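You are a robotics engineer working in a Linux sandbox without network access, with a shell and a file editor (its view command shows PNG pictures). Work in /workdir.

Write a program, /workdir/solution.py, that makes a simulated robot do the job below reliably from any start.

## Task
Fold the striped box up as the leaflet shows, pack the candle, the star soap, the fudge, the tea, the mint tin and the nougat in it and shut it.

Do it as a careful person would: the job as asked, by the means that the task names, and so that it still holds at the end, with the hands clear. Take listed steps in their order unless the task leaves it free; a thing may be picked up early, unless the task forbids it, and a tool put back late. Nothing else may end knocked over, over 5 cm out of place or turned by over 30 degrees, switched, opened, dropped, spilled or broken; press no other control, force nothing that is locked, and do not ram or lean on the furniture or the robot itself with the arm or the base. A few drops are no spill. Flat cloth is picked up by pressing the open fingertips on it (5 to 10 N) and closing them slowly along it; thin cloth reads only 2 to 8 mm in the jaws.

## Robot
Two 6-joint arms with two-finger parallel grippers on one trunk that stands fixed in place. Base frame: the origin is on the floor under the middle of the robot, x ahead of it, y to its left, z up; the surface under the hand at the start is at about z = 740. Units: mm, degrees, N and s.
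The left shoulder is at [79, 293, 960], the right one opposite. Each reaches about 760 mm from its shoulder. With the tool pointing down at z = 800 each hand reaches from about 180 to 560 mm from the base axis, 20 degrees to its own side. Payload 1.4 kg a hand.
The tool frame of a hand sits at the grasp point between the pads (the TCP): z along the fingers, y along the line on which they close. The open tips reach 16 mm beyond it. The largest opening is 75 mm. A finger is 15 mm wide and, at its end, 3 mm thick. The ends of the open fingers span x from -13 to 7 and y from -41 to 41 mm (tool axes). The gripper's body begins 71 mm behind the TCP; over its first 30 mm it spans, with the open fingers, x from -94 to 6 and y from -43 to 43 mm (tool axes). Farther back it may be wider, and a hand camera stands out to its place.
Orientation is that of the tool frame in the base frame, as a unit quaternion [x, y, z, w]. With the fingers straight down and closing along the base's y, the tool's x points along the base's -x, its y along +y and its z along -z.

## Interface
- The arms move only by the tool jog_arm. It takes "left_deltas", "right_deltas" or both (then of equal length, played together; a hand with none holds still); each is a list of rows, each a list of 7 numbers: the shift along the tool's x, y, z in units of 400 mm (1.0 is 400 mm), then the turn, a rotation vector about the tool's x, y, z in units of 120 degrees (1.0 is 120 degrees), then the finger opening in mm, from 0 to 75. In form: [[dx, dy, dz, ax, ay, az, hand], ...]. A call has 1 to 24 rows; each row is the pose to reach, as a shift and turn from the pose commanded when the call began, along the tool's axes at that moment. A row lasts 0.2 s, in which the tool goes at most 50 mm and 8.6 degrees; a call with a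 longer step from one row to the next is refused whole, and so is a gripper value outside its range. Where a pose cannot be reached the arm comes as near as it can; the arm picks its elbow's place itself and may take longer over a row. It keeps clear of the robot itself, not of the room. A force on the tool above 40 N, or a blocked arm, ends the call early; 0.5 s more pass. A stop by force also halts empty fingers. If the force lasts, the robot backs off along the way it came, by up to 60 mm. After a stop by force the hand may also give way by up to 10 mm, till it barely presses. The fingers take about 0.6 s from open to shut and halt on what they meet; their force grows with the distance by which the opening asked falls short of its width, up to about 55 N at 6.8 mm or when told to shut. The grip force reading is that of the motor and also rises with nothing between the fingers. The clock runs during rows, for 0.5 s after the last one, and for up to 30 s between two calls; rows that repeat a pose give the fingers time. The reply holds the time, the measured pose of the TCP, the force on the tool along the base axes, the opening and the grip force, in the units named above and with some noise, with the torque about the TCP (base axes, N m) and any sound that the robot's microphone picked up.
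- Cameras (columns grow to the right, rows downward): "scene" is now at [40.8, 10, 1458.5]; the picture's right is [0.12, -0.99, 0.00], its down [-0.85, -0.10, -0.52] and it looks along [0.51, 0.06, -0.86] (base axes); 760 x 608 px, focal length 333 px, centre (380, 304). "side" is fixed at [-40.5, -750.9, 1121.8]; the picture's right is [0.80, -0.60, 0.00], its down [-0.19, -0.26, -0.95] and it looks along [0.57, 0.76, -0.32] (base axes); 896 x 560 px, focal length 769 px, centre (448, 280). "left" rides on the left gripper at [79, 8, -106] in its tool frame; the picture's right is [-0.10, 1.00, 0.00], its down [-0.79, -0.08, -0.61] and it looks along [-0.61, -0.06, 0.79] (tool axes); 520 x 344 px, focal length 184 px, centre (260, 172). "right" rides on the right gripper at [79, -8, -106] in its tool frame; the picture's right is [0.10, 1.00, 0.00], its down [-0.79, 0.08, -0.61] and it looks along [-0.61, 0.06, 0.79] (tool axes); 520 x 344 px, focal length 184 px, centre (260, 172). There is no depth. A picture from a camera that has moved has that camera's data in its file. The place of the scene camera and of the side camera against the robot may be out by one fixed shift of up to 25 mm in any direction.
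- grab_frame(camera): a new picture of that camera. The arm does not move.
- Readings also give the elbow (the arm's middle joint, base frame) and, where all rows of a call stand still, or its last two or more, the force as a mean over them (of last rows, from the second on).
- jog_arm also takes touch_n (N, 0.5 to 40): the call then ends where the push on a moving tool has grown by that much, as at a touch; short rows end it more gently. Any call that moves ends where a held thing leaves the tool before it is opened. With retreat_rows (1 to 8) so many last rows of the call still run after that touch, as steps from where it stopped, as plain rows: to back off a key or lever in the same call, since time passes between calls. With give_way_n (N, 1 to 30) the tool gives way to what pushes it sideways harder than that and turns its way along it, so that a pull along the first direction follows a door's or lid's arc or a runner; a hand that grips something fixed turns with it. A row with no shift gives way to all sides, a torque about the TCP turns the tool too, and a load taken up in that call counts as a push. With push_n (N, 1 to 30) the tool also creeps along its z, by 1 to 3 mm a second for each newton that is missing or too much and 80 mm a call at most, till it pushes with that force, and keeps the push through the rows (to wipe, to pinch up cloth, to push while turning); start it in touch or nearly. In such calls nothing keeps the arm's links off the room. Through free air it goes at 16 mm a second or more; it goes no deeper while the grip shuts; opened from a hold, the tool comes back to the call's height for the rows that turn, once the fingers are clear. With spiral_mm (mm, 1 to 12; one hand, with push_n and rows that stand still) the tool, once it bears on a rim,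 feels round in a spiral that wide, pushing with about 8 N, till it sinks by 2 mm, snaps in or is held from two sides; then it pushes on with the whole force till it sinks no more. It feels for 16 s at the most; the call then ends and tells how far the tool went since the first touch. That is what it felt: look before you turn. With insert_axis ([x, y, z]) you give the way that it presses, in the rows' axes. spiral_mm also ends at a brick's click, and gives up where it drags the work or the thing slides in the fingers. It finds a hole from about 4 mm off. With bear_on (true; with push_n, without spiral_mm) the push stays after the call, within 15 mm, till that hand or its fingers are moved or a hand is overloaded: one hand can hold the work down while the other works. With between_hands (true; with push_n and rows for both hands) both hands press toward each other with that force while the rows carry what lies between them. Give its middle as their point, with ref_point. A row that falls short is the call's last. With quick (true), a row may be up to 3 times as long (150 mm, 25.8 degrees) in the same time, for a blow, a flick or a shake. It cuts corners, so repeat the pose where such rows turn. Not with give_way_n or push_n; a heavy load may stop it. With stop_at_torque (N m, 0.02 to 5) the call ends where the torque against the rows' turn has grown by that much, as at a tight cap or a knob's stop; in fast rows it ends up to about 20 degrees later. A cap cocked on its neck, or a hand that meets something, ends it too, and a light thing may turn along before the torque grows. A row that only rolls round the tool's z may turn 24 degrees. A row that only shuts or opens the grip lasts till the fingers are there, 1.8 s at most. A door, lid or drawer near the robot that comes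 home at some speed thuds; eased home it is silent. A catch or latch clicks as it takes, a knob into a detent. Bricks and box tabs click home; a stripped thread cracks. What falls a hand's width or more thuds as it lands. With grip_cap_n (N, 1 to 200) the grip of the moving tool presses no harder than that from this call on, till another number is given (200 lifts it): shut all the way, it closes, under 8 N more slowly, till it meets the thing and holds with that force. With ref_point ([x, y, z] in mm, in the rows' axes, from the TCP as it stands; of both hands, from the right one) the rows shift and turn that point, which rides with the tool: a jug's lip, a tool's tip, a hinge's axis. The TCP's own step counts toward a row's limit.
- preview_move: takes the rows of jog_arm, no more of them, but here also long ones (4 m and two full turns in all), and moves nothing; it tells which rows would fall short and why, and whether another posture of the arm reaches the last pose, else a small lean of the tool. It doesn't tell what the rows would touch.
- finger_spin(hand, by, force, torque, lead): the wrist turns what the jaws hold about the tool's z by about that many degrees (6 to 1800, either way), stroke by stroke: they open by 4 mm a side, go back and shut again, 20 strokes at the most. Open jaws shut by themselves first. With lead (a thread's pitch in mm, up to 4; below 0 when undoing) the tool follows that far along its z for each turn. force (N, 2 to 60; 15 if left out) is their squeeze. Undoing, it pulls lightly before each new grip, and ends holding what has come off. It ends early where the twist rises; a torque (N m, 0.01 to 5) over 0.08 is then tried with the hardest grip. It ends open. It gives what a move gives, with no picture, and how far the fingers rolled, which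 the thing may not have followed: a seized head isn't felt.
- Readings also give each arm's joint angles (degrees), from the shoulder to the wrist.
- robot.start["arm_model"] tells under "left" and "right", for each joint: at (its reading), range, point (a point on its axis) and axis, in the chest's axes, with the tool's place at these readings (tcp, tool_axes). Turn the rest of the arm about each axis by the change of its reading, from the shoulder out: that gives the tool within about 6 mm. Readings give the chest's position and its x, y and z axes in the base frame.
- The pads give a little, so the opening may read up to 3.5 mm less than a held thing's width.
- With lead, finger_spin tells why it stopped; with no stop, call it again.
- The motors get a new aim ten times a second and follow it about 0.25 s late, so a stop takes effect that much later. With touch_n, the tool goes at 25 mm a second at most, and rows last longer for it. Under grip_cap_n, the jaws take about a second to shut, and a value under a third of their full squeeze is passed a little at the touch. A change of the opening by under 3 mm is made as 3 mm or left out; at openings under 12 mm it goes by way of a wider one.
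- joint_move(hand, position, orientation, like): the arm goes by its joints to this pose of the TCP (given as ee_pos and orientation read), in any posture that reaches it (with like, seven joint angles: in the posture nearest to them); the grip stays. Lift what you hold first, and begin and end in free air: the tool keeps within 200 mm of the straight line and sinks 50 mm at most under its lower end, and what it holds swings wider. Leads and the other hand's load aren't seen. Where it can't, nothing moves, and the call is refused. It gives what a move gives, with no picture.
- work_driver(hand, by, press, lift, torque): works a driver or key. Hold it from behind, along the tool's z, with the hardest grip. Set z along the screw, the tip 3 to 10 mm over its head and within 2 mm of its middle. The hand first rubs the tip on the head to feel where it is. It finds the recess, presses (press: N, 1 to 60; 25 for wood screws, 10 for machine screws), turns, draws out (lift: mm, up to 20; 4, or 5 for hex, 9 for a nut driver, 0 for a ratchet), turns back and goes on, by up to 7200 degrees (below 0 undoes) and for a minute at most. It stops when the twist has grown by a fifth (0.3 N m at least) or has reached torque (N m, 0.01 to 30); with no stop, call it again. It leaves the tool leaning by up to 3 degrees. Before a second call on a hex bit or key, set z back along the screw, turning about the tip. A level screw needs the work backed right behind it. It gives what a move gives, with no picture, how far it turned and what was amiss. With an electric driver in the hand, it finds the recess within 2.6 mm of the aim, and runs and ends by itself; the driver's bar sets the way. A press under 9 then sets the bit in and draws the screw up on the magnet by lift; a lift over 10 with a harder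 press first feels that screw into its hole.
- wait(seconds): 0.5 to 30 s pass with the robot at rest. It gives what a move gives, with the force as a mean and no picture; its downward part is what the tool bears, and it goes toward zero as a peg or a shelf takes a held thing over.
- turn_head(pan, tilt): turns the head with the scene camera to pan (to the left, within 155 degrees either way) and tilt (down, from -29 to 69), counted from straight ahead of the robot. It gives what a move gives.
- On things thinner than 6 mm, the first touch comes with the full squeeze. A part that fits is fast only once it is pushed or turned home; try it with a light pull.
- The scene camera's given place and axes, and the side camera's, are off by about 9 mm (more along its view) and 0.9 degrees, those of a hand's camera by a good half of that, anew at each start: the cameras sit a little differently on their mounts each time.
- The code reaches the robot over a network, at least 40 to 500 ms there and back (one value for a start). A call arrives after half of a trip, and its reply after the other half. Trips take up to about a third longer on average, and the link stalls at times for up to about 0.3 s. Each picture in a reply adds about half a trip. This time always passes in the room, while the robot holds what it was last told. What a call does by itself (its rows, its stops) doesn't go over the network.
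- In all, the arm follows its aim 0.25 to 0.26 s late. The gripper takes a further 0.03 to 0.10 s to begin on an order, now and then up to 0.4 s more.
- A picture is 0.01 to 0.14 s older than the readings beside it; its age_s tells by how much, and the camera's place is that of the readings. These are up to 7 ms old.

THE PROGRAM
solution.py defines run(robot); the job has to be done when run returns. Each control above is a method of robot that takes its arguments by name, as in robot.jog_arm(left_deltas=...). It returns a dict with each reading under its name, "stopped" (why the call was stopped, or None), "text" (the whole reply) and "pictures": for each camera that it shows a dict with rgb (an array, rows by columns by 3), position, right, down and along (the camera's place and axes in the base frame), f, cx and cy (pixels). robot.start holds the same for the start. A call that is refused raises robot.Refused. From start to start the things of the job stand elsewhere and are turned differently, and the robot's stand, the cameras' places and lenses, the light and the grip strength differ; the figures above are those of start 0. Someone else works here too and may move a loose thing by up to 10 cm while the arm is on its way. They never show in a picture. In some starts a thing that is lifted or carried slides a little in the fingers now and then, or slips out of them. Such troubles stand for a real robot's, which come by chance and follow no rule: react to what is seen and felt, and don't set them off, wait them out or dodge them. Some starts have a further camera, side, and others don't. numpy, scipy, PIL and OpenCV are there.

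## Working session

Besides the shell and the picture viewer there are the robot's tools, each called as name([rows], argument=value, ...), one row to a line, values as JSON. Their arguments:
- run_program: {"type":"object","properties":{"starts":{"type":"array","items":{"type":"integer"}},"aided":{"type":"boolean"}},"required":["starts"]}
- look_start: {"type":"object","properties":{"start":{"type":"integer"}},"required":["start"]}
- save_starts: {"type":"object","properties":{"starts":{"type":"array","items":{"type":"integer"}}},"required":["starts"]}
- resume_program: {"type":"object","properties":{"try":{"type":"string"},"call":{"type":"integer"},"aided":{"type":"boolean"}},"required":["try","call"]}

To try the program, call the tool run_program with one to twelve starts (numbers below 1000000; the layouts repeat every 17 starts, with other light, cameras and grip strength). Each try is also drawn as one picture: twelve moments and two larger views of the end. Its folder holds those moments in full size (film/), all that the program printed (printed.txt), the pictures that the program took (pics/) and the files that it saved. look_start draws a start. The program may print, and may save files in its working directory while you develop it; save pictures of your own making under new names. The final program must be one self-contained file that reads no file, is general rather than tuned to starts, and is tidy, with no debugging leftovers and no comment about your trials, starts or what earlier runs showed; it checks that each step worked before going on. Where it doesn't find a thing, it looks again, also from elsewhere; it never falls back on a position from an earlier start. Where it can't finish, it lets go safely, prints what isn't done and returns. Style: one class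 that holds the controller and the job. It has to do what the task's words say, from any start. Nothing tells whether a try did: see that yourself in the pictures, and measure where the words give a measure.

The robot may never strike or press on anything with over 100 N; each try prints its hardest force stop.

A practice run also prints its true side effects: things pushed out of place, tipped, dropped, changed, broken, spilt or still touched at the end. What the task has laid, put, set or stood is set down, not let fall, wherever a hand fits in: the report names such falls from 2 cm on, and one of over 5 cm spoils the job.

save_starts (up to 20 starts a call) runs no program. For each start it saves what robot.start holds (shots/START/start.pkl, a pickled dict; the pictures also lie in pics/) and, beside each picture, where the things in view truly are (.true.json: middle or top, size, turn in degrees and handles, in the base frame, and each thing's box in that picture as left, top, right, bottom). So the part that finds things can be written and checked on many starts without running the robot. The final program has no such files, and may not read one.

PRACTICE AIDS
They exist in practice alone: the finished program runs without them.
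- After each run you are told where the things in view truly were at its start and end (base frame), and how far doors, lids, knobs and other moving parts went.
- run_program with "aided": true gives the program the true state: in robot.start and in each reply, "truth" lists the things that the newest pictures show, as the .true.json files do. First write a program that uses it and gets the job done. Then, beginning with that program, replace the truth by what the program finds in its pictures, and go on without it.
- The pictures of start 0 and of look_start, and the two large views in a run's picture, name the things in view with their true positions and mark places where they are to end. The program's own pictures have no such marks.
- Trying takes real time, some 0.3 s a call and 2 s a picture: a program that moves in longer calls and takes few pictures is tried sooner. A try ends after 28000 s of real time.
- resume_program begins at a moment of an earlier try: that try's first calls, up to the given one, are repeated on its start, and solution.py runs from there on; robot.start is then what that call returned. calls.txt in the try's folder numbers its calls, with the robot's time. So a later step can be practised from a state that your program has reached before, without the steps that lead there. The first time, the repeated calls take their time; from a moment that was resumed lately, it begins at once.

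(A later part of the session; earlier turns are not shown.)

View /workdir/v/a.png

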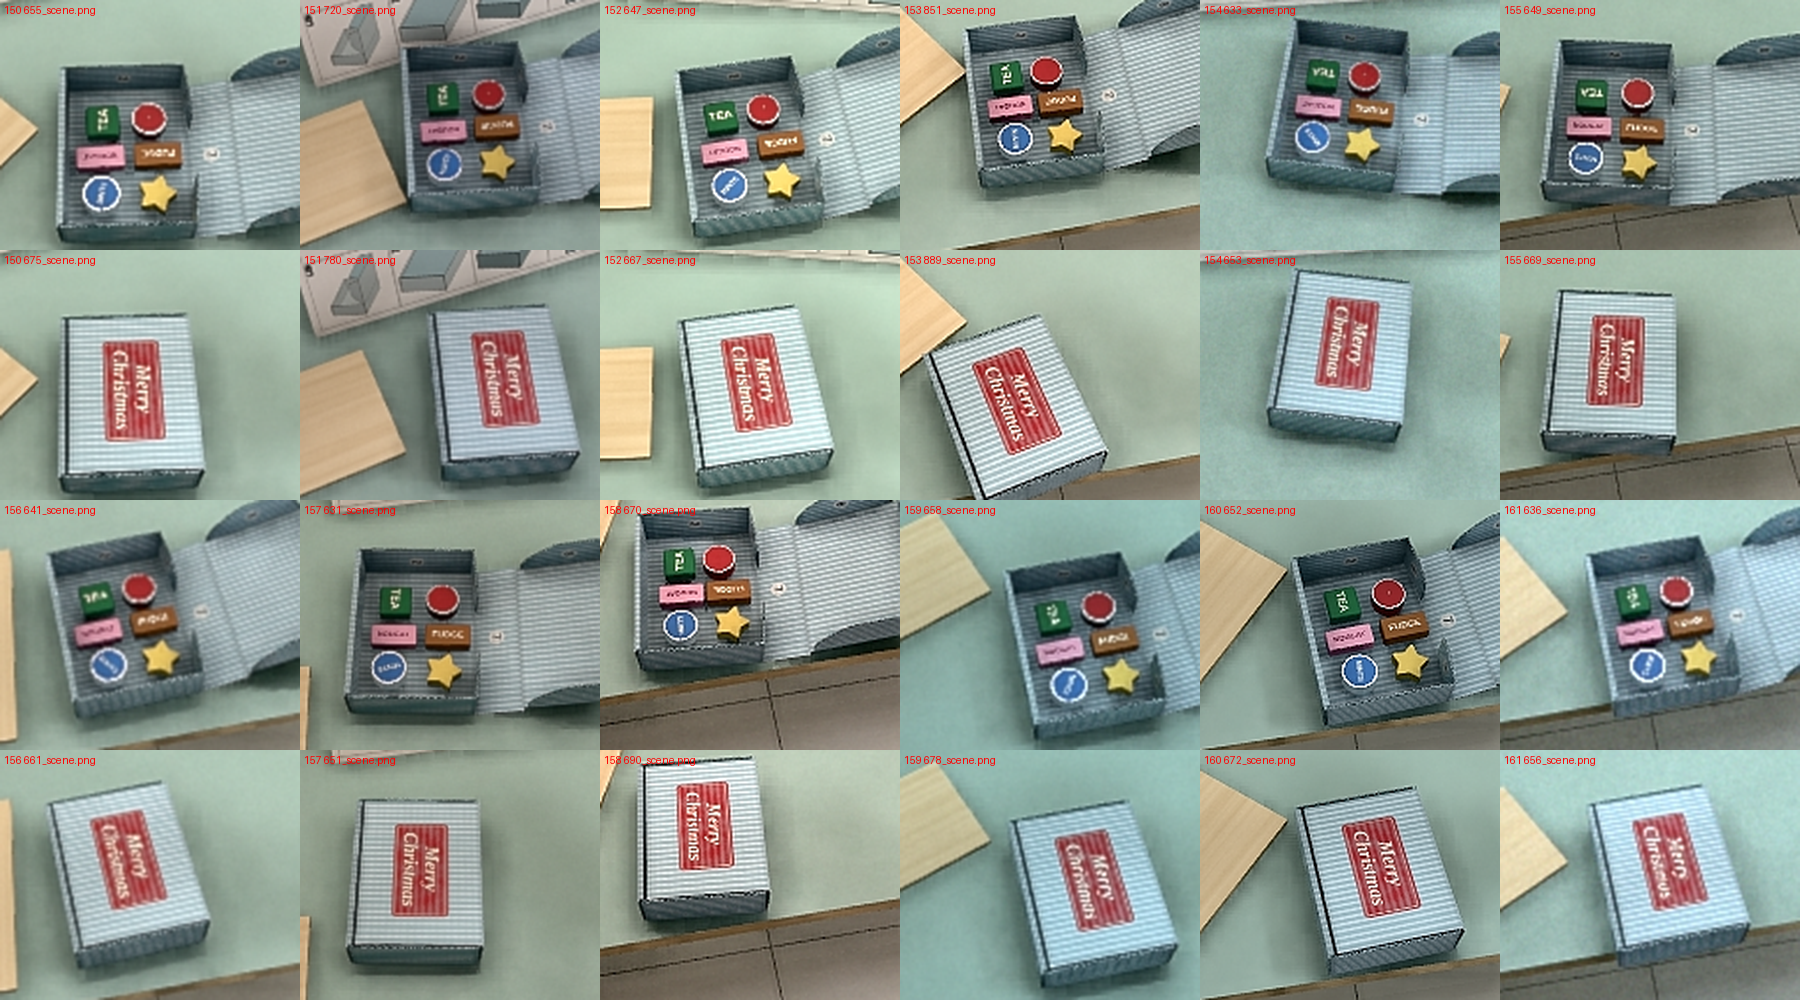

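View /workdir/runs/105_start151/film.png

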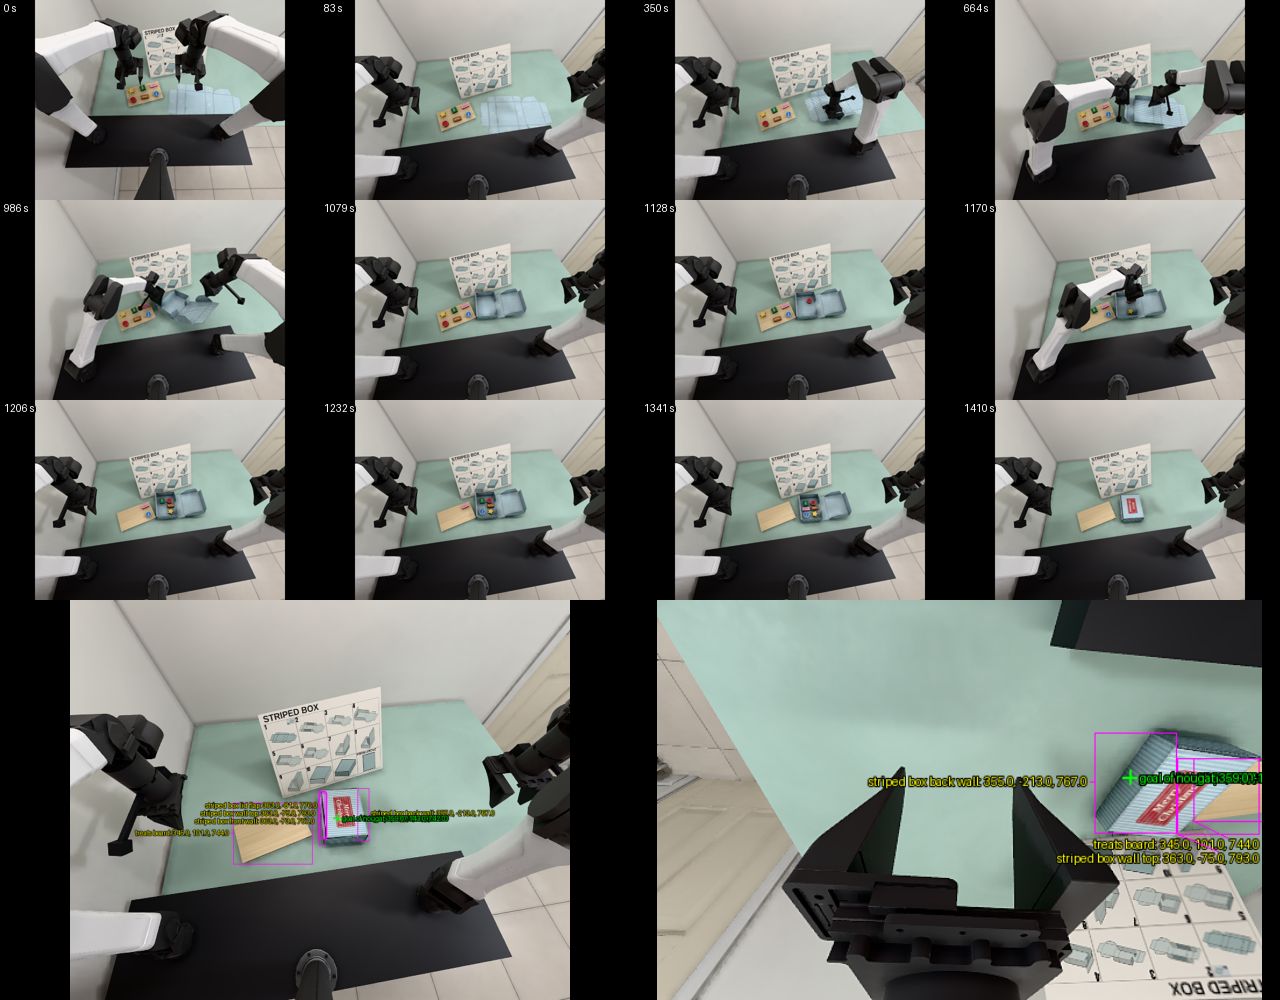

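```bash
cd /workdir && cmp solution.py /tmp/solution_104.py && echo identical; python3 -m py_compile solution.py && echo compiles; wc -l solution.py; grep -nE "^(import|from|class|def) " solution.py; grep -nE "open\(|np\.load|imread|imwrite|pickle|truth" solution.py | head
```

```text
identical
compiles
2001 solution.py
10:import re
11:from collections import namedtuple
12:from contextlib import suppress
13:from functools import partial
14:from itertools import product
16:import cv2
17:import numpy as np
18:from scipy.ndimage import distance_transform_edt
19:from scipy.optimize import least_squares
20:from scipy.sparse import coo_matrix
21:from scipy.sparse.csgraph import dijkstra
22:from scipy.spatial import KDTree
23:from scipy.spatial.transform import Rotation
97:def pose(p=(0, 0, 0), R=np.eye(3)):
103:def dot(a, b):
107:def cross(a, b):
111:def unit(v):
116:def rot(axis, degrees):
121:def rotvec(R):
125:def inv(T):
129:def apply(T, points):
134:def about(point, axis, degrees):
140:def twist(x):
144:def blend(A, B, share):
149:def steps(A, B, shift, turn):
155:def aim(fingers, camera):
162:def place(point, R, tip=TIP):
167:def sin(degrees):
171:def cos(degrees):
175:def atan(y, x):
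179:def acos(x):
183:def mirrored(points):
187:def symmetric(points):
191:def cut_blank():
215:def frames(angles):
223:def carried(name, by):
228:def rim(step):
244:def covered(eye, points, placed):
258:def project(view, C, points):
263:def rays(view, C, pixels):
268:def sample(image, pixels):
272:def blur(image, sigma):
276:def disc(radius):
280:def opened(mask, radius):
284:def closed(mask, radius):
288:def outlines(mask):
292:def table_colour(chroma, light):
302:def level(T):
307:def heading(v):
311:def nudge(x, pivot):
315:def nominal_mount(h):
322:def towards(degrees):
326:def wrap(degrees):
330:def stance(camera, lean=0, way=0):
335:def tipped(degrees):
340:def cheapest_ways(toll, start, spacing):
351:def rest_angle(folded):
356:def in_box(local):
360:def treat_rim(name, find):
367:def treat_hold(name, foot, camera, lean, tilt=0):
373:def swung(*names, **others):
378:class BoxPacker:
2000:def run(robot):
```

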